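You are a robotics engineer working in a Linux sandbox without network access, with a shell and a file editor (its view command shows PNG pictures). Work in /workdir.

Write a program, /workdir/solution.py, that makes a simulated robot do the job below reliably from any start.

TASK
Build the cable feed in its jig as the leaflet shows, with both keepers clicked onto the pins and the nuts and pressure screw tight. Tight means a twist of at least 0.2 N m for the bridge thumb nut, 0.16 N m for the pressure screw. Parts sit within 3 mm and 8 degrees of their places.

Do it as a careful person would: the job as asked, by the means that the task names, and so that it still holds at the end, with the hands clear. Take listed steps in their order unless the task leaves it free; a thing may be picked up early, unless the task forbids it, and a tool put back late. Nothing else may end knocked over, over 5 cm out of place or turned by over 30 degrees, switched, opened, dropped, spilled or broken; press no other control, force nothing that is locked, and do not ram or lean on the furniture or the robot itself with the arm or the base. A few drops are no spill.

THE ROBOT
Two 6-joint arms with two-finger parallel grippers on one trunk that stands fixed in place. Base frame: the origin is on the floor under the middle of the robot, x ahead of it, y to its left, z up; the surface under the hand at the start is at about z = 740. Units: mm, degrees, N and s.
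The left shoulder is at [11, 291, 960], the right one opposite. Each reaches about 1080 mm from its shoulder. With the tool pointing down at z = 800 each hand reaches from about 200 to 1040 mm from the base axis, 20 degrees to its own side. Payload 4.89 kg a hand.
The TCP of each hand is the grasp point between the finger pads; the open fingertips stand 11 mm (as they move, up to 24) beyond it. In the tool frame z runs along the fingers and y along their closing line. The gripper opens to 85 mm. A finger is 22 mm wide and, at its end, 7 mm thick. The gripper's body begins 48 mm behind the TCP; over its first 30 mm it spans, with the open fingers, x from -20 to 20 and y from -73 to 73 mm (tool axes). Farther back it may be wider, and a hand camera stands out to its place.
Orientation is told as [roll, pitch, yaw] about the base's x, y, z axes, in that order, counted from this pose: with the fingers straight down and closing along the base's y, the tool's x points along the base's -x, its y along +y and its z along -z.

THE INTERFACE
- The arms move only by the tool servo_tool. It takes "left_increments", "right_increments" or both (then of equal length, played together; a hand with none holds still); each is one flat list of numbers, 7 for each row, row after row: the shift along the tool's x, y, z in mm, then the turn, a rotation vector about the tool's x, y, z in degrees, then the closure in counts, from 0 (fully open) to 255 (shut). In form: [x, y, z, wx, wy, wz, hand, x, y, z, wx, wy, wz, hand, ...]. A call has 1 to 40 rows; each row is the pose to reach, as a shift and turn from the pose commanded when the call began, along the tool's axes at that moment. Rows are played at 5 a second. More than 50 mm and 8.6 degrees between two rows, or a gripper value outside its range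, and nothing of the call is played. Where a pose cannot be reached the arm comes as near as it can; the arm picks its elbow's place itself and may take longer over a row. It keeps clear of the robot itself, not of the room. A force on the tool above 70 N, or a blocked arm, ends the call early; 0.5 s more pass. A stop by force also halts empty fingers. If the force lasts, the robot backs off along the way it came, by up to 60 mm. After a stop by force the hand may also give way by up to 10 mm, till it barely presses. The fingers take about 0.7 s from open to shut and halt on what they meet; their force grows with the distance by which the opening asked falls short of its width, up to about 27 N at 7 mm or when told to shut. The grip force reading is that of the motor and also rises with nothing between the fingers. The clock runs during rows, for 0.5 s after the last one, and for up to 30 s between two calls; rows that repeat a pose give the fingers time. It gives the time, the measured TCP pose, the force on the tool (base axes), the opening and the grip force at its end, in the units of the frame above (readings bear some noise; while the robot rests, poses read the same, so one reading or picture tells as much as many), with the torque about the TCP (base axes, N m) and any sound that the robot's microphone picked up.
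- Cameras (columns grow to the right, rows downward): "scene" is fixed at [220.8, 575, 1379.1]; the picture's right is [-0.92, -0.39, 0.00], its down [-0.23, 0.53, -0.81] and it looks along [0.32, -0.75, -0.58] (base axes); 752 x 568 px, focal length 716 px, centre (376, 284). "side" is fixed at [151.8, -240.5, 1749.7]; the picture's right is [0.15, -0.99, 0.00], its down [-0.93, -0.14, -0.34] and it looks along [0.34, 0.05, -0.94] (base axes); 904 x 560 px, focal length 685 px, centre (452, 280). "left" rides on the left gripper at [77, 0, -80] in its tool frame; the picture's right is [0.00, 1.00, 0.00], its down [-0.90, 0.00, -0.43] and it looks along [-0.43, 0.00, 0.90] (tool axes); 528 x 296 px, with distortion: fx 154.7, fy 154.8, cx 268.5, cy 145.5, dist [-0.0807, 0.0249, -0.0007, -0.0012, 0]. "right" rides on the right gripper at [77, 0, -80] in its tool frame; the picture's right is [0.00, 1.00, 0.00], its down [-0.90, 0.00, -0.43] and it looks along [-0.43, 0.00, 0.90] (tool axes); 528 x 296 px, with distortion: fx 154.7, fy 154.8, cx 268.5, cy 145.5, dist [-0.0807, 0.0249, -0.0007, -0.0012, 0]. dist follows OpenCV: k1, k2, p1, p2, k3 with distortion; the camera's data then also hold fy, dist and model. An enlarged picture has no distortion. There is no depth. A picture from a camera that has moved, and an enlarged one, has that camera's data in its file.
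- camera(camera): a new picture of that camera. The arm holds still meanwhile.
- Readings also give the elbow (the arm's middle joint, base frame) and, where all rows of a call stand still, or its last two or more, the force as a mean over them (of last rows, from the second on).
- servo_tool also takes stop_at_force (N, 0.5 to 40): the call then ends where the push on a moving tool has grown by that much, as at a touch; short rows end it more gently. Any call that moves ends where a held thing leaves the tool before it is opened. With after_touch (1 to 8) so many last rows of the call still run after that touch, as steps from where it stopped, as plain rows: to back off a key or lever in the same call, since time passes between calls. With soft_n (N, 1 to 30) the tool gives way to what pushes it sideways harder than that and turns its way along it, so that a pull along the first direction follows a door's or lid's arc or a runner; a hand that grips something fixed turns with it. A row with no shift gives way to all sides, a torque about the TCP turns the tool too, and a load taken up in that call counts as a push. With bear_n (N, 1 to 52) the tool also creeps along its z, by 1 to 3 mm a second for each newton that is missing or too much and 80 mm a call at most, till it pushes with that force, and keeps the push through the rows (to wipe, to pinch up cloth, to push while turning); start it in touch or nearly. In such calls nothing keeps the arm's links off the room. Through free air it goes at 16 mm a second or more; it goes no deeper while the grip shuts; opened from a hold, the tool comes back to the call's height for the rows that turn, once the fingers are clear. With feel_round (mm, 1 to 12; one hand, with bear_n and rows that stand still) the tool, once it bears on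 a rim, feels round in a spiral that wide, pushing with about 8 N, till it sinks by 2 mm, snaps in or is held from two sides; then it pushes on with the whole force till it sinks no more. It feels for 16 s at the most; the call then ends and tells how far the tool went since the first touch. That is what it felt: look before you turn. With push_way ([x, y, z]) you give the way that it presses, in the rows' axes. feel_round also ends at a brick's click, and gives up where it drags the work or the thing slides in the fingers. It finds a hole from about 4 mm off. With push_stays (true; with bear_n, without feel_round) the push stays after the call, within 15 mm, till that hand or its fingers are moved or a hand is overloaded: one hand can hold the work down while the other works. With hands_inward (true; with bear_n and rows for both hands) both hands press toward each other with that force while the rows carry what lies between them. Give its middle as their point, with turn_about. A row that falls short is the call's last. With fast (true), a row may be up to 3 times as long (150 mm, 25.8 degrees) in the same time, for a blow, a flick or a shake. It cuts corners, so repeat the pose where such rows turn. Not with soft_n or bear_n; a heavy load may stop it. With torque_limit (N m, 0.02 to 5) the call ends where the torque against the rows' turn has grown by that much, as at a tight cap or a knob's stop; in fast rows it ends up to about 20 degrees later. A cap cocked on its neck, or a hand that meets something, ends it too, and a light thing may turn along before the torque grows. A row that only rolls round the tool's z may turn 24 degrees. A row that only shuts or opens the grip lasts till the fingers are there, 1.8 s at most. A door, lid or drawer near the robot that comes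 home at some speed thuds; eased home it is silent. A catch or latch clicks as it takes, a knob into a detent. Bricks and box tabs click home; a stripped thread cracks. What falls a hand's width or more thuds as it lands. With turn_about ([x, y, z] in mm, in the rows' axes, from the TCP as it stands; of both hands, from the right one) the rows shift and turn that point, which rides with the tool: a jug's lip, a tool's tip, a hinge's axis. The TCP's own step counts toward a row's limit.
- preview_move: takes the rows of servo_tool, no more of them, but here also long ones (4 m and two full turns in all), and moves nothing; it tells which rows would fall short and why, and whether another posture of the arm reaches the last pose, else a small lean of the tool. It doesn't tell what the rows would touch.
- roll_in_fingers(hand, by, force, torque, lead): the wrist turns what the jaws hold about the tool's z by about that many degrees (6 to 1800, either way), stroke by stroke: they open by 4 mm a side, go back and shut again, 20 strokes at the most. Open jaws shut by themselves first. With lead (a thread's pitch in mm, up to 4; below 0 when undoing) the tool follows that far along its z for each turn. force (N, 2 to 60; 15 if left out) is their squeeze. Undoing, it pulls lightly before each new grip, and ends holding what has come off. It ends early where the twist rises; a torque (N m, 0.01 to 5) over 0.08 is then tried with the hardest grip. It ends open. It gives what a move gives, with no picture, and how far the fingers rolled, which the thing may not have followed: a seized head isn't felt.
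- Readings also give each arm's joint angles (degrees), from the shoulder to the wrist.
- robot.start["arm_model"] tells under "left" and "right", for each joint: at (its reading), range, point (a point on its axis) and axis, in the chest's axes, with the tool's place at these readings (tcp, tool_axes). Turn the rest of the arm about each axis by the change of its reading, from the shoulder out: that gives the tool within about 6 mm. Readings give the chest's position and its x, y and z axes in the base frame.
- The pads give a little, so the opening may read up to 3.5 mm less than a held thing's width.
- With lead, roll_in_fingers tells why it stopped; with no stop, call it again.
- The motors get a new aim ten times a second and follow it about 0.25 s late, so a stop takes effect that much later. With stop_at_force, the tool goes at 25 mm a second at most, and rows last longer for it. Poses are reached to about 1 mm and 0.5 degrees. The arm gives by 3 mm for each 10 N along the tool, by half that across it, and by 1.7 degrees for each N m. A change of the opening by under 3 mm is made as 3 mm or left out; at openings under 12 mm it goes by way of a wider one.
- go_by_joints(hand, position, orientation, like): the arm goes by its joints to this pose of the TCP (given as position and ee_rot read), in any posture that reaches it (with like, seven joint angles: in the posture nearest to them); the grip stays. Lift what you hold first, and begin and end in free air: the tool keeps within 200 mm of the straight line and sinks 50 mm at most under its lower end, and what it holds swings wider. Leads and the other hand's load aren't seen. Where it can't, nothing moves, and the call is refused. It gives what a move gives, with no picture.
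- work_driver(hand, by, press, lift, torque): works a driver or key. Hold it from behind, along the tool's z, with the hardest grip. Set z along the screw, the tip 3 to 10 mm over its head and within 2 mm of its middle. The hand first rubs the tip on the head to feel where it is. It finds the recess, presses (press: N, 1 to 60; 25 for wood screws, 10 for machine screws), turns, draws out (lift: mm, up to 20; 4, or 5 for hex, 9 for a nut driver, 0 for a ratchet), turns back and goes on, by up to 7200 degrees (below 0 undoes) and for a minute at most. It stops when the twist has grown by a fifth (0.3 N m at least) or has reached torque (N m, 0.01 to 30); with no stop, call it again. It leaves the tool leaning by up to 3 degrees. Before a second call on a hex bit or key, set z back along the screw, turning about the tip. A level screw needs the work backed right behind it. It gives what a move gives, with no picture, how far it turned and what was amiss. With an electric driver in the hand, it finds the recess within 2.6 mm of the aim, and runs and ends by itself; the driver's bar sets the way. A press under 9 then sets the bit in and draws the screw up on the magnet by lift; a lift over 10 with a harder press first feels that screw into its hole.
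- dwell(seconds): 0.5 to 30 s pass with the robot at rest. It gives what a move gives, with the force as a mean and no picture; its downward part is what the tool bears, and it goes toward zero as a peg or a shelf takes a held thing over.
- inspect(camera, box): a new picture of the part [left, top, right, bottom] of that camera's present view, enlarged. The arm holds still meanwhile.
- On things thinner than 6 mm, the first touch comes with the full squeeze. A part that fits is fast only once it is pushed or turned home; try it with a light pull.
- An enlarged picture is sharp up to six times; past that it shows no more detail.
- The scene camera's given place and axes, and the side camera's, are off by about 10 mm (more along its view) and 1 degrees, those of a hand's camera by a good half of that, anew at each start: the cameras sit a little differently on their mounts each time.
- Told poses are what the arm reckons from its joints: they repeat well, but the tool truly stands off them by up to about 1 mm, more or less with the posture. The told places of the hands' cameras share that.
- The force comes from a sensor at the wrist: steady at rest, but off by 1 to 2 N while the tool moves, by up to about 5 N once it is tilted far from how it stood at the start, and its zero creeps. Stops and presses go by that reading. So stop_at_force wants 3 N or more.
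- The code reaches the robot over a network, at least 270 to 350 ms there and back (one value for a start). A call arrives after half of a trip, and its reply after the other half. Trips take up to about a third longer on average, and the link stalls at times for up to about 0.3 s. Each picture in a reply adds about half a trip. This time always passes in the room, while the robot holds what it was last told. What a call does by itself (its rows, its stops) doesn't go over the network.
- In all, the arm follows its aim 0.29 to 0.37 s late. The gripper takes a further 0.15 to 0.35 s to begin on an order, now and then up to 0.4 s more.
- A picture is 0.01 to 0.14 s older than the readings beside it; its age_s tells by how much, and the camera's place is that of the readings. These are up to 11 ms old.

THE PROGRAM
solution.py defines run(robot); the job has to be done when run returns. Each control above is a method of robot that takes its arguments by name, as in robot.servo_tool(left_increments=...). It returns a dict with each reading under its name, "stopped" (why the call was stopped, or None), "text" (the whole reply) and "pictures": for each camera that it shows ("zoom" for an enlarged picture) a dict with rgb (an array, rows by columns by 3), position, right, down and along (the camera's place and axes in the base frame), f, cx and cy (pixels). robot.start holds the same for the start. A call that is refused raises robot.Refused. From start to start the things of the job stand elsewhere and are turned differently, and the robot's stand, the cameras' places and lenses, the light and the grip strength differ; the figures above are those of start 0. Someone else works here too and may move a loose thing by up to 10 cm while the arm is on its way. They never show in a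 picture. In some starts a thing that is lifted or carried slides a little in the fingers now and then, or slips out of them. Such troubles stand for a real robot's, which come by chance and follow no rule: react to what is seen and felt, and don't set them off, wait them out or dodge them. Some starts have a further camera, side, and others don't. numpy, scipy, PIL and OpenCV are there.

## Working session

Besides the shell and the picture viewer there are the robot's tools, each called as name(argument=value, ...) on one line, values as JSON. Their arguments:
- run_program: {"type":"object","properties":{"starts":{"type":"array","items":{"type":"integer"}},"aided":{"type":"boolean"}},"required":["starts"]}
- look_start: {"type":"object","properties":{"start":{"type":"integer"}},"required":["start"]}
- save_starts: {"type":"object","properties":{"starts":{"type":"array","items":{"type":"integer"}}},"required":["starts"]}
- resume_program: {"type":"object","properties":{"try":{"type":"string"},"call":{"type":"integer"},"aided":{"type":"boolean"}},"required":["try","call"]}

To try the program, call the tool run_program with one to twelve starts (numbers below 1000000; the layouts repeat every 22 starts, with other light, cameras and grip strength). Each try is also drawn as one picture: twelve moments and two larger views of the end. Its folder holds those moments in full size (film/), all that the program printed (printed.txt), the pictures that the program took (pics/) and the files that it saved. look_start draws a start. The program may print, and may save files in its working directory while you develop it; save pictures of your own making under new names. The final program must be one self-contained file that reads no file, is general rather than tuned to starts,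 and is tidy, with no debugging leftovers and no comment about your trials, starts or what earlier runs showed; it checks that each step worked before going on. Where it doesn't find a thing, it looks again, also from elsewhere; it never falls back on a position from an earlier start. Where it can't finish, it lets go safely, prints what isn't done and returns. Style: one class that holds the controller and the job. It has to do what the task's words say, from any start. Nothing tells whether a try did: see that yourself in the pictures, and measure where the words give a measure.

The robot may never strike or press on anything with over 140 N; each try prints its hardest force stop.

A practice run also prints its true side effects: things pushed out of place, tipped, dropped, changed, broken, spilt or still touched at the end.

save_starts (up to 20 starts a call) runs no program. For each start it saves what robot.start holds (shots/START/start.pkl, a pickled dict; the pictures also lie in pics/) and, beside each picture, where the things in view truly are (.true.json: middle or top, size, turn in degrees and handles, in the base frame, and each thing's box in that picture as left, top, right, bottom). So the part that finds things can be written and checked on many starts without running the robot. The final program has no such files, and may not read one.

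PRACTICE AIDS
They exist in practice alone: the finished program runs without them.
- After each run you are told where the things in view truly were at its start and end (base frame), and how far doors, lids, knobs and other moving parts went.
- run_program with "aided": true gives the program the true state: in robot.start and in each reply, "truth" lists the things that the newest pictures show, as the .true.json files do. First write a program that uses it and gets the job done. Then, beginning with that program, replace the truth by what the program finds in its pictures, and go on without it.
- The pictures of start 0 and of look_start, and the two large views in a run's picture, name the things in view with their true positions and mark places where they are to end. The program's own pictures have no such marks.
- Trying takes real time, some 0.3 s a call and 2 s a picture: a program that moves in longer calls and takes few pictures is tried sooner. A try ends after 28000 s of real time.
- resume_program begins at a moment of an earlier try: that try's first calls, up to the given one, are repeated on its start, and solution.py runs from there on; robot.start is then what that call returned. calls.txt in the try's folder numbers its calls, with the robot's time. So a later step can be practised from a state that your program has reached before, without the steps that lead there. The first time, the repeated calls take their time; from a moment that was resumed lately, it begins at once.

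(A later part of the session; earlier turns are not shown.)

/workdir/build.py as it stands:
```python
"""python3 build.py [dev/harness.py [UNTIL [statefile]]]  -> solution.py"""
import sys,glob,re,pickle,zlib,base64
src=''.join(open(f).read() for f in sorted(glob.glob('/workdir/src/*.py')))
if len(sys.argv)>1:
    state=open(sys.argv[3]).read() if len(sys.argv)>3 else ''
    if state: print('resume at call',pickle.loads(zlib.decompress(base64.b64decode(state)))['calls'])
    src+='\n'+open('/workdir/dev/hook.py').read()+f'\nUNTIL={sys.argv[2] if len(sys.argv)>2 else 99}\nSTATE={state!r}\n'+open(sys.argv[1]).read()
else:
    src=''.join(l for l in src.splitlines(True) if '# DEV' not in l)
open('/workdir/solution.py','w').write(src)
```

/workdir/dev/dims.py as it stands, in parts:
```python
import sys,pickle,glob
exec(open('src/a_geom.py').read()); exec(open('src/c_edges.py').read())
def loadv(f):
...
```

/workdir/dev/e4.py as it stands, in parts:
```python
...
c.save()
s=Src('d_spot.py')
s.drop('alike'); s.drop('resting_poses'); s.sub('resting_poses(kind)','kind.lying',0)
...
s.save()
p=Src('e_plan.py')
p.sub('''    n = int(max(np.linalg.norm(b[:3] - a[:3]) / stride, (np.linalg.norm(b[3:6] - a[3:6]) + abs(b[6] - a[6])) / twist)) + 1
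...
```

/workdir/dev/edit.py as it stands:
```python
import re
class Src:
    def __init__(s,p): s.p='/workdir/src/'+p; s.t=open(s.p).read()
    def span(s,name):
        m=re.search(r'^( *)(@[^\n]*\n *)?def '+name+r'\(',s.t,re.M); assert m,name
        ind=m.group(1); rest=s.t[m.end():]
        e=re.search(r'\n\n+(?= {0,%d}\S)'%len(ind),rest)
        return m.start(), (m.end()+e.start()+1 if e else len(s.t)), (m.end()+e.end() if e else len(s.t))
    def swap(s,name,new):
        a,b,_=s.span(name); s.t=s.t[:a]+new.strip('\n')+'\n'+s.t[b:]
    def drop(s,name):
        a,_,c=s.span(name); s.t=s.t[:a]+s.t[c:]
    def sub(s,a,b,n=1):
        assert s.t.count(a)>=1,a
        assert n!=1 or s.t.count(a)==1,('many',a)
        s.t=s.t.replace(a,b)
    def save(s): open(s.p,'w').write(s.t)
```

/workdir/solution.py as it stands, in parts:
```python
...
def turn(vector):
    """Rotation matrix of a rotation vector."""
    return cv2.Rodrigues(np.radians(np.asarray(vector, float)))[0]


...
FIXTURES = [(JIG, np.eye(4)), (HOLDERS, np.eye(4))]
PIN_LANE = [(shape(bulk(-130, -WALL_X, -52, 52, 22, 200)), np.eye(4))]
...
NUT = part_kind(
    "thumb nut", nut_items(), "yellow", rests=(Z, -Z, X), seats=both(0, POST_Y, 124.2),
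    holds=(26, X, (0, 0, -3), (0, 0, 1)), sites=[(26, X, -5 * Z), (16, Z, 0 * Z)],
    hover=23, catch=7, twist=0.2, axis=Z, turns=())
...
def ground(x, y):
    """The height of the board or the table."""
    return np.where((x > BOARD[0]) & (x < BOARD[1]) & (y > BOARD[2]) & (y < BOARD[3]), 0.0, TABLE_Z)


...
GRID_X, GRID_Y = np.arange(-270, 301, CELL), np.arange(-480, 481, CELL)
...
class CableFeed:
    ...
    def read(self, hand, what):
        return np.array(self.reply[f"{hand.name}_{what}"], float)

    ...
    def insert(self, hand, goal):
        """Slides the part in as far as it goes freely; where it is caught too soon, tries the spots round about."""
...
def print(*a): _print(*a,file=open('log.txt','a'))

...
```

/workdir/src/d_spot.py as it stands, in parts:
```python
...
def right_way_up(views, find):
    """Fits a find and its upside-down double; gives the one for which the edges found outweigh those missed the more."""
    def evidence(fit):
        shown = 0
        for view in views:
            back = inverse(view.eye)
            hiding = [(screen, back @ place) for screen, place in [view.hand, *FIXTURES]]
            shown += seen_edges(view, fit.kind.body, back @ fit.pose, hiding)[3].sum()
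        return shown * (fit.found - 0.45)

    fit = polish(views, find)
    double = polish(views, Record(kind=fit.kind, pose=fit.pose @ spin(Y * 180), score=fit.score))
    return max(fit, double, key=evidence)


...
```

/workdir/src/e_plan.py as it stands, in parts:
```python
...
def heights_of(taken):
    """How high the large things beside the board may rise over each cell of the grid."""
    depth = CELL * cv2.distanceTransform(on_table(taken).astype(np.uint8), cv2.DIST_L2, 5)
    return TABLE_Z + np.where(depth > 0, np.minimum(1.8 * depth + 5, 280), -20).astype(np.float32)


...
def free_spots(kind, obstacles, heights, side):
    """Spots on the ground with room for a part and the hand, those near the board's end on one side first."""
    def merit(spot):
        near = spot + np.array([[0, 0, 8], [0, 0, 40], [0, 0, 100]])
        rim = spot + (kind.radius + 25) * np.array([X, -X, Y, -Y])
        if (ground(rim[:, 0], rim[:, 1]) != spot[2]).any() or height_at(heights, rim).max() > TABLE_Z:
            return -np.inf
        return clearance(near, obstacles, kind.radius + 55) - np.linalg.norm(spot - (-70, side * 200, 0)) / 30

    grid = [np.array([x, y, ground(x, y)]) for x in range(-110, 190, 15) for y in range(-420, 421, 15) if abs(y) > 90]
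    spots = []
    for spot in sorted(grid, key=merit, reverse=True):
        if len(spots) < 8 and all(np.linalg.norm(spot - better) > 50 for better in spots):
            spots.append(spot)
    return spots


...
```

```bash
cd /workdir; for r in 76 70 75; do echo "--- $r"; grep -v -E "^(calib|survey|   fits|jig seen)" runs/025_start$r/log.txt | cut -c1-210; done
```

```text
--- 76
===  ends call 53 real 224
examine axle pin -> axle pin [ 13.8  124.74  13.  ] [0. 0. 1.] 0.84 0.7
plan left shift 2.7 90 [ 13.8  124.74  21.06   0.     0.     0.   -90.  ]
last look 0.76 0.71 [ 0.25  0.73 -0.04] [-0.    0.01  0.63]
  call 63 left {'stop_at_force': 7} at [ 14.1  125.58  21.03] off aim [0.05 0.11 0.01] F [-0.4  0.2  0.2] w 85.1 | 
clasp axle pin 76 75.9
  call 68 left {'stop_at_force': 4} at [-64.76 405.29  -0.24] off aim [ 0.28 -0.32  5.81] F [0.2 0.5 0.1] w 75.9 | stopped in row 21 (left hand): the force on the tool changed by as much as was asked; the 
set down [-65. 405. -17.] [-65.05 405.62  -3.05  -4.39  -0.33   0.     4.29] [-0.08 -0.    1.  ] [ 0.28 -0.32  2.81]
examine axle pin -> axle pin [-65.75 404.35 -11.09] [-0.08 -0.    1.  ] 0.89 0.83
plan left shift 6.6 90 [-65.83 405.29   1.13  -4.39  -0.34   0.     4.5 ]
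last look 0.77 0.82 [-0.39  0.18 -0.03] [-0.02 -0.   -0.16]
  call 79 left {'stop_at_force': 7} at [-66.66 405.29   1.36] off aim [-0.45 -0.17  0.26] F [-0.1 -0.5  0.2] w 84.9 | 
clasp axle pin 76 75.9
  call 84 left {'stop_at_force': 4} at [-65.66 405.6    1.46] off aim [0.24 0.32 3.33] F [-0.1  0.3  0.5] w 75.9 | stopped in row 22 (left hand): the force on the tool changed by as much as was asked; the 
set down [-65. 405. -17.] [-65.9  405.28   1.13  -1.3   -4.2    0.    72.86] [-0.08 -0.    1.  ] [0.24 0.32 0.33]
===  narrow call 86 real 309
examine axle pin -> axle pin [-65.16 406.26 -11.09] [-0.08 -0.    1.  ] 0.91 0.71
plan left shift 2.8 22 [-57.14 403.83  10.3   -1.28  -4.21   0.   -16.91]
last look 0.75 0.64 [-0.34 -0.46 -0.02] [0.   0.01 0.48]
  call 95 left {'stop_at_force': 7} at [-57.96 403.61   9.46] off aim [-0.5   0.16 -0.82] F [ 0.2 -0.6 -0.2] w 12.9 | 
clasp axle pin 8 8.1
  call 100 left {'stop_at_force': 4} at [-61.25 397.11  10.66] off aim [ 0.69 -0.09  3.37] F [0.4 0.3 0.9] w 8.1 | stopped in row 22 (left hand): the force on the tool changed by as much as was asked; the 
set down [-65. 405. -17.] [-61.94 397.2   10.3   -4.09  -1.61   0.   -68.57] [-0.08 -0.    1.  ] [ 0.69 -0.09  0.37]
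===  room call 102 real 345
hemmed ['roller hood', 'spring sleeve', 'thumb nut', 'thumb nut']
examine roller hood -> roller hood [  83.31 -313.08   10.  ] [-0.  0.  1.] 1.27 0.94
plan right fit 1.5 40 [  85.59 -184.88   31.21    0.      0.      0.    -90.  ]
examine feed bridge -> feed bridge [  85.38 -185.04   11.  ] [0. 0. 1.] 0.99 0.88
plan right fit 1.5 40 [  85.38 -185.04   31.21    0.      0.      0.    -90.  ]
last look 1.01 0.9 [-0.58 -0.48 -0.02] [-0.04  0.01  0.01]
  call 117 right {'stop_at_force': 7} at [  85.02 -185.73   31.1 ] off aim [ 0.22 -0.23 -0.09] F [0.2 0.3 0.4] w 40.0 | 
clasp feed bridge 26 26.0
  call 122 right {'stop_at_force': 4} at [ 144.93 -420.3    12.18] off aim [-0.07 -0.3   6.97] F [ 0.2  0.4 -2.2] w 26.0 | stopped in row 32 (right hand): the force on the tool changed by as much as was asked; 
set down [ 145. -420.  -17.] [ 145.   -420.      8.21    0.      0.      0.     37.89] [0. 0. 1.] [-0.07 -0.3   3.97]
made room True
===  empty call 124 real 403
seated lower roller 0.52 0.28 [-0.84  0.03 -1.67] [-0.   -0.77 -0.32]
seated lower roller 0.56 0.29 [-1.15  0.03 -1.68] [ 0.   -0.36 -0.29]
EMPTY? None
===  roller call 129 real 412
examine lower roller -> lower roller [-173.46   29.17    0.84] [ 0. -0.  1.] 0.93 0.73
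plan left fit 1.0 34 [-173.46   29.17   31.86    0.      0.      0.    -61.07]
last look 0.81 0.89 [-0.03 -0.09  0.04] [-0.01  0.01 -0.23]
  call 138 left {'stop_at_force': 7} at [-173.31   29.22   31.99] off aim [0.18 0.14 0.08] F [-0.6 -0.5 -0.2] w 33.6 | 
clasp lower roller 20 20.0
twin [ 0.   21.   61.22  0.    0.    0.   90.  ] room 1.7
watch [-119.26  -62.83  227.     25.81  -36.86    0.     35.  ]
in hand 0.75 [1.27 0.72 1.78] [ 0.21 -0.    0.03]
  call 148 left {'stop_at_force': 7} at [ 0.93 22.13 98.81] off aim [-0.07  0.32 -0.21] F [-0.2  0.3 -1.6] w 20.0 | 
  call 149 left {'stop_at_force': 7} at [ 1.01 21.91 70.91] off aim [ 0.02  0.1  -0.11] F [-0.2 -0.2 -1. ] w 20.0 | 
insert [0. 0. 0.] [0.02 0.1  7.89] [-0.06 -0.22  0.15]
seated lower roller 0.67 0.36 [0.04 0.59 0.24] [ 0.   -1.62  0.2 ]
seated lower roller 0.68 0.37 [0.04 0.6  0.12] [-0.    0.6   0.76]
--- 70
===  ends call 53 real 224
examine axle pin -> axle pin [ 13.53 124.83  13.  ] [0. 0. 1.] 0.86 0.7
plan left shift 2.7 90 [ 13.53 124.83  21.06   0.     0.     0.   -90.  ]
last look 0.77 0.72 [-0.05  0.61 -0.03] [-0.    0.01  0.47]
  call 63 left {'stop_at_force': 7} at [ 14.08 125.42  21.39] off aim [ 0.61 -0.01  0.36] F [ 0.  -0.3 -0.2] w 85.1 | 
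clasp axle pin 76 75.9
  call 68 left {'stop_at_force': 4} at [-64.9  406.09   0.65] off aim [0.15 0.47 6.7 ] F [ 0.4 -0.3  0.6] w 75.9 | stopped in row 19 (left hand): the force on the tool changed by as much as was asked; the 
set down [-65. 405. -17.] [-65.05 405.62  -3.05  -4.39  -0.33   0.     4.29] [-0.08 -0.    1.  ] [0.15 0.47 3.7 ]
examine axle pin -> axle pin [-63.83 405.54 -11.09] [-0.08 -0.    1.  ] 0.89 0.82
plan left shift 6.6 90 [-63.91 406.48   1.13  -4.38  -0.37   0.     4.83]
last look 0.77 0.84 [ 0.19 -0.07  0.03] [-0.02 -0.   -0.08]
  call 79 left {'stop_at_force': 7} at [-63.9  406.69   1.35] off aim [-0.18  0.28  0.18] F [-0.1 -0.1  0.4] w 84.5 | 
clasp axle pin 76 75.9
  call 84 left {'stop_at_force': 4} at [-65.7  405.78   1.85] off aim [0.2  0.51 3.71] F [ 0.1 -0.6  0.1] w 75.9 | stopped in row 21 (left hand): the force on the tool changed by as much as was asked; the 
set down [-65. 405. -17.] [-65.9  405.28   1.13  -1.3   -4.2    0.    72.86] [-0.08 -0.    1.  ] [0.2  0.51 0.71]
===  narrow call 86 real 305
examine axle pin -> axle pin [-63.57 404.31 -11.09] [-0.08 -0.    1.  ] 0.93 0.74
plan left shift 2.8 22 [-55.56 401.8   10.3   -1.31  -4.2    0.   -17.37]
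last look 0.72 0.63 [-0.65 -0.6   0.  ] [-0.01 -0.02  0.98]
  call 95 left {'stop_at_force': 7} at [-56.28 401.29  10.43] off aim [-0.11 -0.08  0.13] F [-0.3 -0.7 -0.2] w 12.8 | 
clasp axle pin 8 7.7
  call 100 left {'stop_at_force': 4} at [-61.78 397.48  10.64] off aim [0.16 0.29 3.34] F [ 0.1 -0.1 -0.3] w 7.7 | stopped in row 22 (left hand): the force on the tool changed by as much as was asked; the 
set down [-65. 405. -17.] [-61.94 397.2   10.3   -4.09  -1.61   0.   -68.57] [-0.08 -0.    1.  ] [0.16 0.29 0.34]
===  room call 102 real 343
hemmed ['spring sleeve', 'spring sleeve', 'thumb nut', 'thumb nut']
examine spring sleeve -> spring sleeve [ 103.62 -288.15   27.  ] [0. 0. 1.] 1.31 0.91
plan right fit 1.5 40 [  86.09 -185.35   31.21    0.      0.      0.    -90.  ]
examine feed bridge -> feed bridge [  85.65 -185.11   11.  ] [0. 0. 1.] 1.09 0.88
plan right fit 1.5 40 [  85.65 -185.11   31.21    0.      0.      0.    -90.  ]
last look 1.08 0.9 [-0.53 -0.32 -0.07] [ 0.02 -0.    0.01]
  call 117 right {'stop_at_force': 7} at [  85.13 -185.56   30.9 ] off aim [ 0.   -0.12 -0.24] F [-0.4  0.3  1.2] w 40.0 | 
clasp feed bridge 26 26.0
  call 122 right {'stop_at_force': 4} at [ 159.97 -420.09    8.07] off aim [-0.03 -0.09  2.87] F [-0.3  1.  -1.6] w 26.0 | stopped in row 33 (right hand): the force on the tool changed by as much as was asked; 
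set down [ 160. -420.  -17.] [ 160.   -420.      8.21    0.      0.      0.      4.74] [0. 0. 1.] [-0.03 -0.09 -0.13]
made room True
===  empty call 124 real 401
seated lower roller 0.59 0.29 [-1.07 -0.12 -1.51] [-0.   -1.15 -0.16]
seated lower roller 0.61 0.3 [-1.35 -0.12 -1.54] [ 0.   -0.45 -0.23]
EMPTY? None
===  roller call 129 real 411
examine lower roller -> lower roller [-89.49  90.21  17.84] [-0.  0.  1.] 0.85 0.69
plan left fit 0.7 34 [-89.49  90.21  48.86   0.     0.     0.    41.11]
last look 0.72 0.67 [-0.4   0.56  0.02] [ 0.    0.   -0.04]
  call 138 left {'stop_at_force': 7} at [-89.76  90.96  49.11] off aim [0.12 0.2  0.22] F [ 0.1 -0.6  0.3] w 33.7 | 
clasp lower roller 20 20.0
twin [ 0.   21.   61.22  0.    0.    0.   90.  ] room 1.7
watch [-119.62  -62.91  226.4    25.81  -36.86    0.     35.  ]
in hand 0.81 [ 0.91 -1.2  -0.12] [-0.11 -0.    0.09]
  call 148 left {'stop_at_force': 7} at [-1.27 21.6  97.09] off aim [ 0.05 -0.13  0.06] F [ 0.  -0.7 -0.8] w 20.0 | 
  call 149 left {'stop_at_force': 7} at [-1.   22.01 68.69] off aim [ 0.31  0.28 -0.34] F [ 0.6 -0.3 -0.5] w 20.0 | 
insert [0. 0. 0.] [0.31 0.28 7.66] [ 0.21  0.17 -0.  ]
seated lower roller 0.85 0.43 [-0.54  0.48 -0.22] [-0.    1.26 -0.05]
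seated lower roller 0.85 0.43 [-0.55  0.49 -0.22] [-0.    1.27 -0.05]
--- 75
===  ends call 53 real 218
examine axle pin -> axle pin [ 13.93 124.4   13.  ] [0. 0. 1.] 0.8 0.61
plan left shift 2.7 90 [ 13.93 124.4   21.06   0.     0.     0.   -90.  ]
last look 0.75 0.66 [-0.24  0.77 -0.04] [-0.    0.01  0.28]
  call 63 left {'stop_at_force': 7} at [ 14.15 125.12  20.87] off aim [ 0.46 -0.05 -0.15] F [-0.1  0.1  0.3] w 85.1 | 
clasp axle pin 76 75.9
  call 68 left {'stop_at_force': 4} at [-65.   405.35   0.84] off aim [ 0.05 -0.26  6.89] F [ 0.  -0.2  1.7] w 75.9 | stopped in row 21 (left hand): the force on the tool changed by as much as was asked; the 
set down [-65. 405. -17.] [-65.05 405.62  -3.05  -4.39  -0.33   0.     4.29] [-0.08 -0.    1.  ] [ 0.05 -0.26  3.89]
examine axle pin -> axle pin [-65.64 405.1  -11.09] [-0.08 -0.    1.  ] 0.79 0.65
plan left shift 6.6 90 [-65.71 406.04   1.13  -4.38  -0.35   0.     4.55]
last look 0.78 0.79 [ 0.27  0.07 -0.04] [-0.02 -0.    0.02]
  call 79 left {'stop_at_force': 7} at [-65.1  406.45   1.24] off aim [0.35 0.34 0.14] F [ 0.6  0.5 -0.1] w 84.7 | 
clasp axle pin 76 75.9
  call 84 left {'stop_at_force': 4} at [-65.6  405.56   1.54] off aim [0.3  0.28 3.4 ] F [0.  0.4 0.2] w 75.9 | stopped in row 22 (left hand): the force on the tool changed by as much as was asked; the 
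set down [-65. 405. -17.] [-65.9  405.28   1.13  -1.3   -4.2    0.    72.86] [-0.08 -0.    1.  ] [0.3  0.28 0.4 ]
===  narrow call 86 real 301
examine axle pin -> axle pin [-65.37 404.79 -11.09] [-0.08 -0.    1.  ] 0.9 0.65
plan left shift 2.8 22 [-57.36 402.31  10.3   -1.3   -4.2    0.   -17.17]
last look 0.74 0.58 [-0.22 -0.1  -0.01] [0.   0.01 0.02]
  call 95 left {'stop_at_force': 7} at [-57.8  402.75   9.94] off aim [-0.22  0.54 -0.35] F [-0.3  0.2  0.2] w 12.1 | 
clasp axle pin 8 7.7
  call 100 left {'stop_at_force': 4} at [-61.6  397.26  10.04] off aim [0.33 0.06 2.74] F [-0.3  0.1  0.2] w 7.7 | stopped in row 22 (left hand): the force on the tool changed by as much as was asked; the 
set down [-65. 405. -17.] [-61.94 397.2   10.3   -4.09  -1.61   0.   -68.57] [-0.08 -0.    1.  ] [ 0.33  0.06 -0.26]
===  room call 102 real 337
hemmed ['roller hood', 'spring sleeve', 'thumb nut', 'thumb nut', 'post bushing']
examine roller hood -> roller hood [ -88.39 -267.82   10.  ] [0. 0. 1.] 1.31 0.93
plan right fit 0.5 40 [ -74.82 -202.16   28.71    0.      0.      0.     28.58]
examine thumb nut -> thumb nut [ -74.12 -201.94    8.  ] [-0.  0.  1.] 1.36 0.8
plan right fit 0.5 40 [ -74.12 -201.94   28.71    0.      0.      0.     29.58]
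last look 1.22 0.82 [-0.4   0.27 -0.05] [-0.02  0.04  0.  ]
  call 117 right {'stop_at_force': 7} at [ -74.63 -201.25   28.57] off aim [-0.12  0.42 -0.09] F [ 0.  -0.1  1. ] w 39.6 | 
clasp thumb nut 26 26.0
  call 122 right {'stop_at_force': 4} at [ 129.63 -330.46   24.16] off aim [-0.37 -0.46 15.45] F [0.1 0.1 2.1] w 26.0 | stopped in row 6 (right hand): the force on the tool changed by as much as was asked; the 
set down [ 130. -330.  -17.] [ 130.   -330.     11.71    0.     -0.      0.    -15.  ] [-0. -0.  1.] [-0.37 -0.46 12.45]
made room True
===  empty call 124 real 381
seated lower roller 0.54 0.33 [-0.45  0.05 -2.11] [ 0.   -1.38 -0.24]
seated lower roller 0.56 0.32 [-0.65  0.01 -2.25] [ 0.   -0.92 -0.19]
EMPTY? None
===  roller call 129 real 389
examine lower roller -> lower roller [-218.96   97.4     0.84] [-0. -0.  1.] 1.02 0.69
plan left fit 0.5 34 [-218.96   97.4    31.86    0.      0.      0.    -32.49]
last look 0.88 0.68 [-0.46 -0.34  0.02] [-0.02  0.01  1.47]
  call 138 left {'stop_at_force': 7} at [-219.46   97.25   31.43] off aim [-0.06  0.18 -0.45] F [-0.3  0.   0. ] w 33.7 | 
clasp lower roller 20 20.0
  call 140 left {} at [-219.27   97.06   55.23] off aim [ 0.14 -0.01 -0.65] F [-0.2  0.4  0.6] w 0.0 | stopped in row 4 (left hand): the held thing left the tool; the commanded pose is now the 
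Trouble: the lower roller slipped out of the fingers.
seated lower roller 0.43 0.23 [-0.78  0.62 -0.14] [-0.   -1.23 -0.07]
seated lower roller 0.47 0.27 [-0.86  0.17 -1.53] [-0.   -0.84 -0.05]
examine lower roller -> lower roller [-218.81   96.84    0.84] [0. 0. 1.] 1.03 0.72
plan left fit 0.5 34 [-218.81   96.84   31.86    0.      0.      0.    -32.55]
last look 0.87 0.7 [-0.5  -0.36  0.02] [-0.01  0.01  1.33]
  call 171 left {'stop_at_force': 7} at [-219.16   97.25   31.83] off aim [ 0.14  0.76 -0.05] F [-0.4 -0.1  0.4] w 34.1 | 
clasp lower roller 20 20.0
twin [ 0.   21.   61.22  0.    0.    0.   90.  ] room 1.7
watch [-119.67  -62.27  226.46   25.81  -36.86    0.     35.  ]
in hand 0.73 [-0.68 -0.07  0.28] [0.11 0.   0.07]
  call 181 left {'stop_at_force': 7} at [ 0.49 21.36 97.51] off aim [0.22 0.63 0.05] F [-0.2  0.2 -0.4] w 20.0 | 
  call 182 left {'stop_at_force': 7} at [ 0.49 21.15 69.31] off aim [ 0.22  0.42 -0.15] F [ 0.1  0.1 -0.2] w 20.0 | 
insert [0. 0. 0.] [0.22 0.42 7.85] [ 0.08 -0.01 -0.11]
seated lower roller 0.82 0.46 [-0.22 -0.21 -1.13] [ 0.    0.5  -0.13]
seated lower roller 0.82 0.46 [-0.22 -0.21 -1.13] [ 0.    0.5  -0.13]
```

```bash
cd /workdir && cat > /tmp/e5.py <<'EOF'
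import sys; sys.path.insert(0,'/workdir/dev')
from edit import Src
s=Src('e_plan.py')
s.sub("rim = spot + (kind.radius + 25) * np.array([X, -X, Y, -Y])","rim = spot + (kind.radius + 25) * compass")
s.sub("    grid = [np.array([x, y, ground(x, y)])","    compass = np.array([turn(Z * bearing) @ X for bearing in range(0, 360, 30)])\n    grid = [np.array([x, y, ground(x, y)])")
s.save()
EOF
python3 /tmp/e5.py; python3 build.py; awk 'length>120{print FILENAME": "FNR}' solution.py; grep -n -E "DEV|LAST|VERBOSE|sketch|trace\(|pickle|open\(" solution.py; python3 - <<'EOF'
import ast,re,time
src=open('/workdir/solution.py').read(); t=ast.parse(src)
names=[n.name for n in ast.walk(t) if isinstance(n,ast.FunctionDef)]+[x.id for n in t.body if isinstance(n,ast.Assign) for y in n.targets for x in ast.walk(y) if isinstance(x,ast.Name)]
print('unused',[n for n in names if len(re.findall(r'\b'+n+r'\b',src))<2])
t0=time.time(); exec(src); print('import',time.time()-t0, len(src.splitlines()))
H=heights_of(np.zeros((len(GRID_X),len(GRID_Y))))
t0=time.time(); print(free_spots(NUT,FIXTURES+PIN_LANE,H,-1),time.time()-t0)
EOF
sed -n 1,20p solution.py; grep -n -A12 "def check_seat" solution.py; grep -n -A18 "^def in_seat" solution.py
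```

```text
solution.py: 883
1578:            return np.trace(np.linalg.inv(own + added))
unused ['run', '__init__']
import 2.0487468242645264 1939
[array([ -95., -285.,    0.]), array([ -65., -375.,  -17.]), array([  -5., -390.,  -17.]), array([-110., -405.,  -17.]), array([  55., -375.,  -17.]), array([ -95., -210.,    0.]), array([ 175., -195.,  -17.]), array([ 175., -255.,  -17.])] 0.07614016532897949
import functools
import itertools
from types import SimpleNamespace as Record

import cv2
import numpy as np
from scipy.ndimage import binary_fill_holes
from scipy.optimize import least_squares, linear_sum_assignment
from scipy.spatial.transform import Rotation

X, Y, Z = np.eye(3)


# ---------------------------------------------------------------- rigid motions (mm, degrees)

def unit(v):
    v = np.asarray(v, float)
    return v / np.maximum(np.linalg.norm(v, axis=-1, keepdims=True), 1e-9)


1855:    def check_seat(self, hand, kind, seat):
1856-        """Looks at a seat from two sides; gives the part that is in it or on the way into it, or None."""
1857-        views, screens = [], FIXTURES + placed(self.fitted)
1858-        self.park(self.other(hand))
1859-        for offset in ((30, -70, 0), (-30, 70, 0)):
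1860-            place = self.viewpoint(hand, seat[:3, 3], 290 - 0.85 * seat[2, 3])
1861-            self.travel(hand, shifted(place, offset), LOOKING_SLACK)
1862-            views.append(self.look(hand, seat[:3, 3], 45 + 1.6 * kind.radius))
1863-        return in_seat(views, kind, seat, screens)
1864-
1865-    # ------------------------------------------------------------ the job
1866-
1867-    def attempt(self, kind, seat, first):
930:def in_seat(views, kind, seat, screens):
931-    """The part that the views show in a seat or on the way into it, or None."""
932-    seats = [seat @ spin(Z * by) for by in range(0, 60 if kind is SCREW else 1, 6)]
933-    lane = [shifted(T, -kind.way * out) for T in seats for out in range(0, kind.hover, 2)]
934-    finds = []
935-    for poses, reach, favour in ((seats, 0, 0.08), (lane, 2, 0)):
936-        lead = finds_of(views, kind, poses, reach, 0.4, screens)[0]
937-        T, found = refine(views, kind.body, lead.pose, [2, 2, 2, 3, 3, 3], (2, *FINE), screens)
938-        finds.append(finds_of(views, kind, [T], 0, 0.4, screens)[0])
939-        finds[-1].score += found + favour
940-    part = likeliest(finds)
941-    if kind in (ROLLER, TOP_ROLLER):
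942-        return part if part.score > 0.8 and tread_shows(views, part.pose) else None
943-    return part if part.score > 1.0 else None
944-
945-
946-def silhouette(view, body, T):
947-    """The pixels of a view that a body covers."""
948-    mask = np.zeros(view.size[::-1], np.uint8)
```

```bash
cd /workdir && sed -n 883p solution.py && cat > /tmp/e6.py <<'EOF'
import sys; sys.path.insert(0,'/workdir/dev')
from edit import Src
s=Src('d_spot.py')
s.sub('''"""Fits a find and its upside-down double; gives the one for which the edges found outweigh those missed the more."""''',
      '''"""Fits a find and its upside-down double; gives the one that the edges in the views speak for the more."""''')
s.save()
s=Src('a_geom.py')
s.t='''"""Builds the cable feed in its jig: finds the parts with the hand cameras and fits them in the leaflet's order."""
'''+s.t
s.save()
EOF
python3 /tmp/e6.py; python3 build.py; awk 'length>120{print FILENAME": "FNR}' solution.py; python3 -c "exec(open('solution.py').read()); print('ok')"; cp solution.py solution_final_a.py; md5sum solution.py
```

```text
    """Fits a find and its upside-down double; gives the one for which the edges found outweigh those missed the more."""
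ok
0b37e8e9f9106e9b635fb9f6716702c1  solution.py
```

run_program(starts=[100,101,102,103,104,105,106,107])

```text
start 100: the program ran to its end; ended at 1885 s after 624 calls; force stops 0; side effects: none; picture: runs/026_start100/film.png
truly, at the start (base frame, mm): lower roller middle [534.0, 218.0, 775.0], turned -62.0 degrees; axle pin middle [674.0, 120.0, 770.0], turned -90.0 degrees; cable guide middle [720.0, 230.0, 774.0], turned -90.0 degrees; spring sleeve middle [665.0, -369.0, 767.0], turned 42.0 degrees; post bushing middle [719.0, -303.0, 769.0], turned -22.0 degrees; lower roller middle [485.0, 56.0, 758.0], turned -143.0 degrees; axle pin middle [674.0, 170.0, 770.0], turned -90.0 degrees; cable guide middle [720.0, 288.0, 774.0], turned -90.0 degrees; spring sleeve middle [596.0, -57.0, 784.0], turned -173.0 degrees; post bushing middle [746.0, -85.0, 769.0], turned -10.0 degrees; roller yoke middle [557.0, -165.0, 769.0], turned -90.0 degrees; top roller middle [470.0, 161.0, 758.0], turned -145.0 degrees; roller hood middle [591.0, -354.0, 761.0], turned -132.0 degrees; feed bridge middle [745.0, -190.0, 770.0], turned -90.0 degrees; pin keeper middle [650.0, 230.0, 776.0], turned -90.0 degrees; bridge thumb nut middle [626.0, -156.0, 765.0], turned -93.0 degrees
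truly, at the end (base frame, mm): lower roller middle [661.0, -26.0, 787.0], turned -90.0 degrees; axle pin middle [659.0, 16.0, 788.0], turned -90.0 degrees; cable guide middle [678.0, -5.0, 803.0], turned -90.0 degrees; spring sleeve middle [660.0, 52.0, 794.0], turned 43.0 degrees; post bushing middle [660.0, -62.0, 835.0], turned -24.0 degrees; lower roller middle [661.0, 16.0, 787.0], turned -90.0 degrees; axle pin middle [659.0, -26.0, 788.0], turned -91.0 degrees; cable guide middle [642.0, -5.0, 803.0], turned -91.0 degrees; spring sleeve middle [660.0, -62.0, 794.0], turned 178.0 degrees; post bushing middle [661.0, 52.0, 835.0], turned -23.0 degrees; roller yoke middle [660.0, -5.0, 833.0], turned -90.0 degrees; top roller middle [660.0, -4.0, 831.0], turned -90.0 degrees; roller hood middle [660.0, -5.0, 847.0], turned 89.0 degrees; feed bridge middle [660.0, -5.0, 870.0], turned -90.0 degrees; pin keeper middle [689.0, 16.0, 799.0], turned -90.0 degrees; bridge thumb nut middle [660.0, 52.0, 881.0], turned 155.0 degrees
The cable feed is built.

start 101: the program ran to its end; ended at 1820 s after 624 calls; force stops 0; side effects: none; picture: runs/026_start101/film.png
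truly, at the start (base frame, mm): lower roller middle [626.0, 67.0, 775.0], turned -138.0 degrees; axle pin middle [574.0, 120.0, 770.0], turned -90.0 degrees; cable guide middle [620.0, 230.0, 774.0], turned -90.0 degrees; spring sleeve middle [550.0, -221.0, 784.0], turned 174.0 degrees; post bushing middle [479.0, -218.0, 769.0], turned 140.0 degrees; lower roller middle [420.0, 181.0, 775.0], turned -31.0 degrees; axle pin middle [574.0, 170.0, 770.0], turned -90.0 degrees; cable guide middle [620.0, 288.0, 774.0], turned -90.0 degrees; spring sleeve middle [478.0, -262.0, 784.0], turned 93.0 degrees; post bushing middle [731.0, -263.0, 752.0], turned -41.0 degrees; roller yoke middle [458.0, -93.0, 769.0], turned 91.0 degrees; top roller middle [373.0, 61.0, 758.0], turned -155.0 degrees; roller hood middle [491.0, -344.0, 764.0], turned -126.0 degrees; feed bridge middle [645.0, -190.0, 770.0], turned -90.0 degrees; pin keeper middle [550.0, 230.0, 776.0], turned -90.0 degrees; bridge thumb nut middle [431.0, -231.0, 765.0], turned -45.0 degrees
truly, at the end (base frame, mm): lower roller middle [561.0, 16.0, 787.0], turned -90.0 degrees; axle pin middle [560.0, 16.0, 788.0], turned -90.0 degrees; cable guide middle [579.0, -5.0, 803.0], turned -90.0 degrees; spring sleeve middle [560.0, 52.0, 794.0], turned 174.0 degrees; post bushing middle [561.0, 52.0, 835.0], turned 145.0 degrees; lower roller middle [561.0, -26.0, 787.0], turned -90.0 degrees; axle pin middle [559.0, -26.0, 788.0], turned -91.0 degrees; cable guide middle [543.0, -5.0, 803.0], turned -90.0 degrees; spring sleeve middle [561.0, -62.0, 794.0], turned 90.0 degrees; post bushing middle [560.0, -62.0, 835.0], turned -135.0 degrees; roller yoke middle [560.0, -5.0, 833.0], turned 90.0 degrees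; top roller middle [561.0, -5.0, 831.0], turned 90.0 degrees; roller hood middle [560.0, -5.0, 847.0], turned 90.0 degrees; feed bridge middle [560.0, -5.0, 870.0], turned -90.0 degrees; pin keeper middle [589.0, 16.0, 799.0], turned -91.0 degrees; bridge thumb nut middle [560.0, 52.0, 881.0], turned -97.0 degrees
The cable feed is built.

start 102: the program ran to its end; ended at 2447 s after 842 calls; force stops 0; side effects: none; picture: runs/026_start102/film.png
truly, at the start (base frame, mm): lower roller middle [587.0, 121.0, 775.0], turned -127.0 degrees; axle pin middle [674.0, 170.0, 770.0], turned -90.0 degrees; cable guide middle [720.0, 280.0, 774.0], turned -90.0 degrees; spring sleeve middle [741.0, -300.0, 767.0], turned 54.0 degrees; post bushing middle [733.0, -23.0, 769.0], turned 89.0 degrees; lower roller middle [804.0, 88.0, 750.0], turned -124.0 degrees; axle pin middle [674.0, 220.0, 770.0], turned -90.0 degrees; cable guide middle [720.0, 338.0, 774.0], turned -90.0 degrees; spring sleeve middle [564.0, -256.0, 784.0], turned 78.0 degrees; post bushing middle [832.0, -164.0, 752.0], turned 17.0 degrees; roller yoke middle [555.0, -70.0, 769.0], turned 79.0 degrees; top roller middle [767.0, 311.0, 775.0], turned -74.0 degrees; roller hood middle [601.0, -306.0, 750.0], turned 177.0 degrees; feed bridge middle [745.0, -140.0, 770.0], turned -90.0 degrees; pin keeper middle [650.0, 280.0, 776.0], turned -90.0 degrees; bridge thumb nut middle [684.0, -114.0, 765.0], turned 143.0 degrees
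truly, at the end (base frame, mm): lower roller middle [661.0, 24.0, 787.0], turned 90.0 degrees; axle pin middle [659.0, 66.0, 788.0], turned -90.0 degrees; cable guide middle [678.0, 45.0, 803.0], turned -90.0 degrees; spring sleeve middle [660.0, -12.0, 794.0], turned 45.0 degrees; post bushing middle [660.0, 103.0, 835.0], turned 105.0 degrees; lower roller middle [661.0, 66.0, 787.0], turned 90.0 degrees; axle pin middle [659.0, 24.0, 788.0], turned -90.0 degrees; cable guide middle [642.0, 46.0, 803.0], turned -90.0 degrees; spring sleeve middle [660.0, 103.0, 794.0], turned 77.0 degrees; post bushing middle [660.0, -12.0, 835.0], turned 178.0 degrees; roller yoke middle [660.0, 46.0, 833.0], turned -90.0 degrees; top roller middle [660.0, 46.0, 831.0], turned 90.0 degrees; roller hood middle [660.0, 46.0, 847.0], turned 90.0 degrees; feed bridge middle [660.0, 46.0, 870.0], turned -90.0 degrees; pin keeper middle [689.0, 66.0, 799.0], turned -91.0 degrees; bridge thumb nut middle [660.0, -12.0, 881.0], turned -158.0 degrees
Trouble: the pin keeper slipped out of the fingers.
Trouble: the post bushing slipped out of the fingers.
Trouble: the thumb nut slipped out of the fingers.
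Trouble: the fingers missed the thumb nut.
The cable feed is built.

start 103: the program ran to its end; ended at 1906 s after 619 calls; force stops 0; side effects: none; picture: runs/026_start103/film.png
truly, at the start (base frame, mm): lower roller middle [287.0, -24.0, 758.0], turned -14.0 degrees; axle pin middle [474.0, 20.0, 770.0], turned -90.0 degrees; cable guide middle [520.0, 130.0, 774.0], turned -90.0 degrees; spring sleeve middle [608.0, -253.0, 750.0], turned 91.0 degrees; post bushing middle [547.0, -408.0, 769.0], turned -38.0 degrees; lower roller middle [339.0, 108.0, 775.0], turned -30.0 degrees; axle pin middle [474.0, 70.0, 770.0], turned -90.0 degrees; cable guide middle [520.0, 188.0, 774.0], turned -90.0 degrees; spring sleeve middle [558.0, -184.0, 784.0], turned 179.0 degrees; post bushing middle [503.0, -218.0, 769.0], turned 166.0 degrees; roller yoke middle [357.0, -265.0, 769.0], turned -90.0 degrees; top roller middle [314.0, 211.0, 775.0], turned -50.0 degrees; roller hood middle [385.0, -419.0, 767.0], turned 158.0 degrees; feed bridge middle [545.0, -290.0, 770.0], turned -90.0 degrees; pin keeper middle [450.0, 130.0, 776.0], turned -90.0 degrees; bridge thumb nut middle [427.0, -317.0, 765.0], turned 127.0 degrees
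truly, at the end (base frame, mm): lower roller middle [461.0, -84.0, 787.0], turned 90.0 degrees; axle pin middle [459.0, -84.0, 788.0], turned -90.0 degrees; cable guide middle [478.0, -105.0, 803.0], turned -90.0 degrees; spring sleeve middle [460.0, -162.0, 794.0], turned -135.0 degrees; post bushing middle [460.0, -162.0, 835.0], turned -44.0 degrees; lower roller middle [461.0, -126.0, 787.0], turned -90.0 degrees; axle pin middle [459.0, -126.0, 788.0], turned -90.0 degrees; cable guide middle [442.0, -104.0, 803.0], turned -90.0 degrees; spring sleeve middle [461.0, -48.0, 794.0], turned -174.0 degrees; post bushing middle [460.0, -48.0, 835.0], turned -176.0 degrees; roller yoke middle [460.0, -105.0, 833.0], turned -90.0 degrees; top roller middle [460.0, -105.0, 831.0], turned 89.0 degrees; roller hood middle [460.0, -104.0, 847.0], turned 89.0 degrees; feed bridge middle [460.0, -105.0, 870.0], turned -90.0 degrees; pin keeper middle [489.0, -84.0, 799.0], turned -90.0 degrees; bridge thumb nut middle [461.0, -48.0, 881.0], turned 33.0 degrees
The cable feed is built.

start 104: the program ran to its end; ended at 1921 s after 622 calls; force stops 0; side effects: none; picture: runs/026_start104/film.png
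truly, at the start (base frame, mm): lower roller middle [478.0, 116.0, 758.0], turned -64.0 degrees; axle pin middle [674.0, 170.0, 770.0], turned -90.0 degrees; cable guide middle [720.0, 280.0, 774.0], turned -90.0 degrees; spring sleeve middle [574.0, -203.0, 784.0], turned -46.0 degrees; post bushing middle [538.0, -333.0, 752.0], turned 48.0 degrees; lower roller middle [543.0, 349.0, 775.0], turned 163.0 degrees; axle pin middle [674.0, 220.0, 770.0], turned -90.0 degrees; cable guide middle [720.0, 338.0, 774.0], turned -90.0 degrees; spring sleeve middle [754.0, -20.0, 784.0], turned -146.0 degrees; post bushing middle [696.0, -180.0, 769.0], turned -104.0 degrees; roller yoke middle [532.0, -61.0, 769.0], turned 124.0 degrees; top roller middle [479.0, 291.0, 758.0], turned 57.0 degrees; roller hood middle [718.0, -318.0, 750.0], turned -92.0 degrees; feed bridge middle [745.0, -140.0, 770.0], turned -90.0 degrees; pin keeper middle [650.0, 280.0, 776.0], turned -90.0 degrees; bridge thumb nut middle [693.0, -123.0, 765.0], turned -102.0 degrees
truly, at the end (base frame, mm): lower roller middle [661.0, 66.0, 787.0], turned 89.0 degrees; axle pin middle [659.0, 66.0, 788.0], turned -91.0 degrees; cable guide middle [678.0, 45.0, 803.0], turned -90.0 degrees; spring sleeve middle [660.0, -13.0, 794.0], turned -44.0 degrees; post bushing middle [660.0, -12.0, 835.0], turned 161.0 degrees; lower roller middle [661.0, 24.0, 787.0], turned 90.0 degrees; axle pin middle [659.0, 24.0, 788.0], turned -90.0 degrees; cable guide middle [642.0, 45.0, 803.0], turned -91.0 degrees; spring sleeve middle [660.0, 102.0, 794.0], turned -137.0 degrees; post bushing middle [660.0, 102.0, 835.0], turned -108.0 degrees; roller yoke middle [660.0, 45.0, 833.0], turned 90.0 degrees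; top roller middle [660.0, 46.0, 831.0], turned 90.0 degrees; roller hood middle [660.0, 46.0, 847.0], turned -91.0 degrees; feed bridge middle [660.0, 45.0, 870.0], turned -91.0 degrees; pin keeper middle [689.0, 66.0, 799.0], turned -91.0 degrees; bridge thumb nut middle [661.0, 102.0, 881.0], turned -79.0 degrees
The cable feed is built.

start 105: the program ran to its end; ended at 2126 s after 698 calls; force stops 0; side effects: none; picture: runs/026_start105/film.png
truly, at the start (base frame, mm): lower roller middle [573.0, -17.0, 775.0], turned -30.0 degrees; axle pin middle [524.0, 70.0, 770.0], turned -90.0 degrees; cable guide middle [570.0, 180.0, 774.0], turned -90.0 degrees; spring sleeve middle [570.0, -134.0, 784.0], turned -70.0 degrees; post bushing middle [476.0, -263.0, 769.0], turned -115.0 degrees; lower roller middle [321.0, -32.0, 758.0], turned -103.0 degrees; axle pin middle [524.0, 120.0, 770.0], turned -90.0 degrees; cable guide middle [570.0, 238.0, 774.0], turned -90.0 degrees; spring sleeve middle [570.0, -420.0, 767.0], turned -65.0 degrees; post bushing middle [433.0, -216.0, 769.0], turned 143.0 degrees; roller yoke middle [410.0, -113.0, 769.0], turned -81.0 degrees; top roller middle [626.0, 172.0, 775.0], turned -123.0 degrees; roller hood middle [389.0, -369.0, 767.0], turned 118.0 degrees; feed bridge middle [595.0, -240.0, 770.0], turned -90.0 degrees; pin keeper middle [500.0, 180.0, 776.0], turned -90.0 degrees; bridge thumb nut middle [505.0, -182.0, 765.0], turned 88.0 degrees
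truly, at the end (base frame, mm): lower roller middle [511.0, -76.0, 787.0], turned -90.0 degrees; axle pin middle [510.0, -34.0, 788.0], turned -90.0 degrees; cable guide middle [528.0, -55.0, 803.0], turned -90.0 degrees; spring sleeve middle [511.0, 2.0, 794.0], turned -77.0 degrees; post bushing middle [510.0, -112.0, 835.0], turned -142.0 degrees; lower roller middle [511.0, -34.0, 787.0], turned -90.0 degrees; axle pin middle [509.0, -76.0, 788.0], turned -90.0 degrees; cable guide middle [493.0, -55.0, 803.0], turned -90.0 degrees; spring sleeve middle [510.0, -112.0, 794.0], turned -65.0 degrees; post bushing middle [511.0, 2.0, 835.0], turned 138.0 degrees; roller yoke middle [510.0, -55.0, 833.0], turned -90.0 degrees; top roller middle [510.0, -55.0, 831.0], turned -90.0 degrees; roller hood middle [510.0, -55.0, 847.0], turned 90.0 degrees; feed bridge middle [510.0, -55.0, 870.0], turned -90.0 degrees; pin keeper middle [539.0, -34.0, 799.0], turned -90.0 degrees; bridge thumb nut middle [511.0, 2.0, 881.0], turned -164.0 degrees
Trouble: the roller yoke cannot be passed on.
Trouble: the post bushing is not in its place.
The cable feed is built.

start 106: the program ran to its end; ended at 2124 s after 724 calls; force stops 0; side effects: none; picture: runs/026_start106/film.png
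truly, at the start (base frame, mm): lower roller middle [549.0, 80.0, 775.0], turned 48.0 degrees; axle pin middle [474.0, 120.0, 770.0], turned -90.0 degrees; cable guide middle [520.0, 230.0, 774.0], turned -90.0 degrees; spring sleeve middle [529.0, -347.0, 767.0], turned 13.0 degrees; post bushing middle [427.0, -222.0, 769.0], turned -33.0 degrees; lower roller middle [343.0, 21.0, 775.0], turned -128.0 degrees; axle pin middle [474.0, 170.0, 770.0], turned -90.0 degrees; cable guide middle [520.0, 288.0, 774.0], turned -90.0 degrees; spring sleeve middle [607.0, -131.0, 750.0], turned 91.0 degrees; post bushing middle [521.0, -296.0, 769.0], turned -86.0 degrees; roller yoke middle [331.0, -175.0, 769.0], turned 67.0 degrees; top roller middle [314.0, 268.0, 775.0], turned -165.0 degrees; roller hood middle [362.0, -351.0, 761.0], turned -29.0 degrees; feed bridge middle [545.0, -190.0, 770.0], turned -90.0 degrees; pin keeper middle [450.0, 230.0, 776.0], turned -90.0 degrees; bridge thumb nut middle [473.0, -368.0, 748.0], turned -169.0 degrees
truly, at the end (base frame, mm): lower roller middle [461.0, -25.0, 787.0], turned -90.0 degrees; axle pin middle [459.0, 16.0, 788.0], turned -90.0 degrees; cable guide middle [479.0, -4.0, 803.0], turned -90.0 degrees; spring sleeve middle [461.0, -61.0, 794.0], turned 17.0 degrees; post bushing middle [461.0, 53.0, 835.0], turned -33.0 degrees; lower roller middle [461.0, 16.0, 787.0], turned -90.0 degrees; axle pin middle [459.0, -25.0, 788.0], turned -92.0 degrees; cable guide middle [442.0, -5.0, 803.0], turned -90.0 degrees; spring sleeve middle [460.0, 53.0, 794.0], turned 15.0 degrees; post bushing middle [460.0, -61.0, 835.0], turned -84.0 degrees; roller yoke middle [460.0, -4.0, 833.0], turned -90.0 degrees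; top roller middle [460.0, -4.0, 831.0], turned -90.0 degrees; roller hood middle [460.0, -4.0, 847.0], turned -90.0 degrees; feed bridge middle [461.0, -4.0, 870.0], turned -90.0 degrees; pin keeper middle [489.0, 16.0, 799.0], turned -90.0 degrees; bridge thumb nut middle [460.0, -62.0, 881.0], turned -155.0 degrees
Trouble: the axle pin slipped out of the fingers.
Trouble: the cable guide slipped out of the fingers.
Trouble: the post bushing is not in its place.
The cable feed is built.

start 107: the program ran to its end; ended at 2028 s after 693 calls; force stops 0; side effects: none; picture: runs/026_start107/film.png
truly, at the start (base frame, mm): lower roller middle [430.0, 108.0, 750.0], turned -119.0 degrees; axle pin middle [624.0, 170.0, 770.0], turned -90.0 degrees; cable guide middle [670.0, 280.0, 774.0], turned -90.0 degrees; spring sleeve middle [679.0, -242.0, 784.0], turned -45.0 degrees; post bushing middle [566.0, -117.0, 769.0], turned 30.0 degrees; lower roller middle [677.0, 118.0, 775.0], turned 60.0 degrees; axle pin middle [624.0, 220.0, 770.0], turned -90.0 degrees; cable guide middle [670.0, 338.0, 774.0], turned -90.0 degrees; spring sleeve middle [606.0, -51.0, 784.0], turned 149.0 degrees; post bushing middle [578.0, -298.0, 750.0], turned -6.0 degrees; roller yoke middle [507.0, -115.0, 769.0], turned -90.0 degrees; top roller middle [439.0, 320.0, 758.0], turned 45.0 degrees; roller hood middle [512.0, -230.0, 767.0], turned -179.0 degrees; feed bridge middle [695.0, -140.0, 770.0], turned -90.0 degrees; pin keeper middle [600.0, 280.0, 776.0], turned -90.0 degrees; bridge thumb nut middle [530.0, -16.0, 765.0], turned -65.0 degrees
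truly, at the end (base frame, mm): lower roller middle [611.0, 66.0, 787.0], turned 90.0 degrees; axle pin middle [609.0, 66.0, 788.0], turned -90.0 degrees; cable guide middle [628.0, 45.0, 803.0], turned -91.0 degrees; spring sleeve middle [610.0, -11.0, 794.0], turned -48.0 degrees; post bushing middle [611.0, 102.0, 835.0], turned 23.0 degrees; lower roller middle [611.0, 24.0, 787.0], turned -91.0 degrees; axle pin middle [609.0, 24.0, 788.0], turned -91.0 degrees; cable guide middle [592.0, 46.0, 803.0], turned -90.0 degrees; spring sleeve middle [611.0, 102.0, 794.0], turned 77.0 degrees; post bushing middle [610.0, -12.0, 835.0], turned 45.0 degrees; roller yoke middle [610.0, 45.0, 833.0], turned -90.0 degrees; top roller middle [611.0, 45.0, 831.0], turned 89.0 degrees; roller hood middle [610.0, 45.0, 847.0], turned 89.0 degrees; feed bridge middle [610.0, 45.0, 870.0], turned -90.0 degrees; pin keeper middle [639.0, 66.0, 799.0], turned -91.0 degrees; bridge thumb nut middle [611.0, 102.0, 881.0], turned -114.0 degrees
Trouble: the fingers missed the post bushing.
The cable feed is built.
```

```bash
cd /workdir; ls runs/026_start100 runs/026_start100/film; ls runs/026_start100/pics | tail -4; tail -5 runs/026_start100/calls.txt | cut -c1-250; python3 -c "
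from PIL import Image
print(Image.open('runs/026_start100/film.png').size)"
```

```text
runs/026_start100:
calls.txt
film
film.png
pics
printed.txt
solution.py

runs/026_start100/film:
00_0s.png
01_55s.png
02_98s.png
03_188s.png
04_263s.png
05_412s.png
06_570s.png
07_826s.png
08_969s.png
09_1193s.png
10_1525s.png
11_1885s.png
683_zoom.json
683_zoom.png
685_zoom.json
685_zoom.png
620 1875.1 s servo_tool
621 1875.4 s inspect
622 1877.8 s servo_tool
623 1878.2 s inspect
624 1884.6 s servo_tool
(1280, 1000)
```

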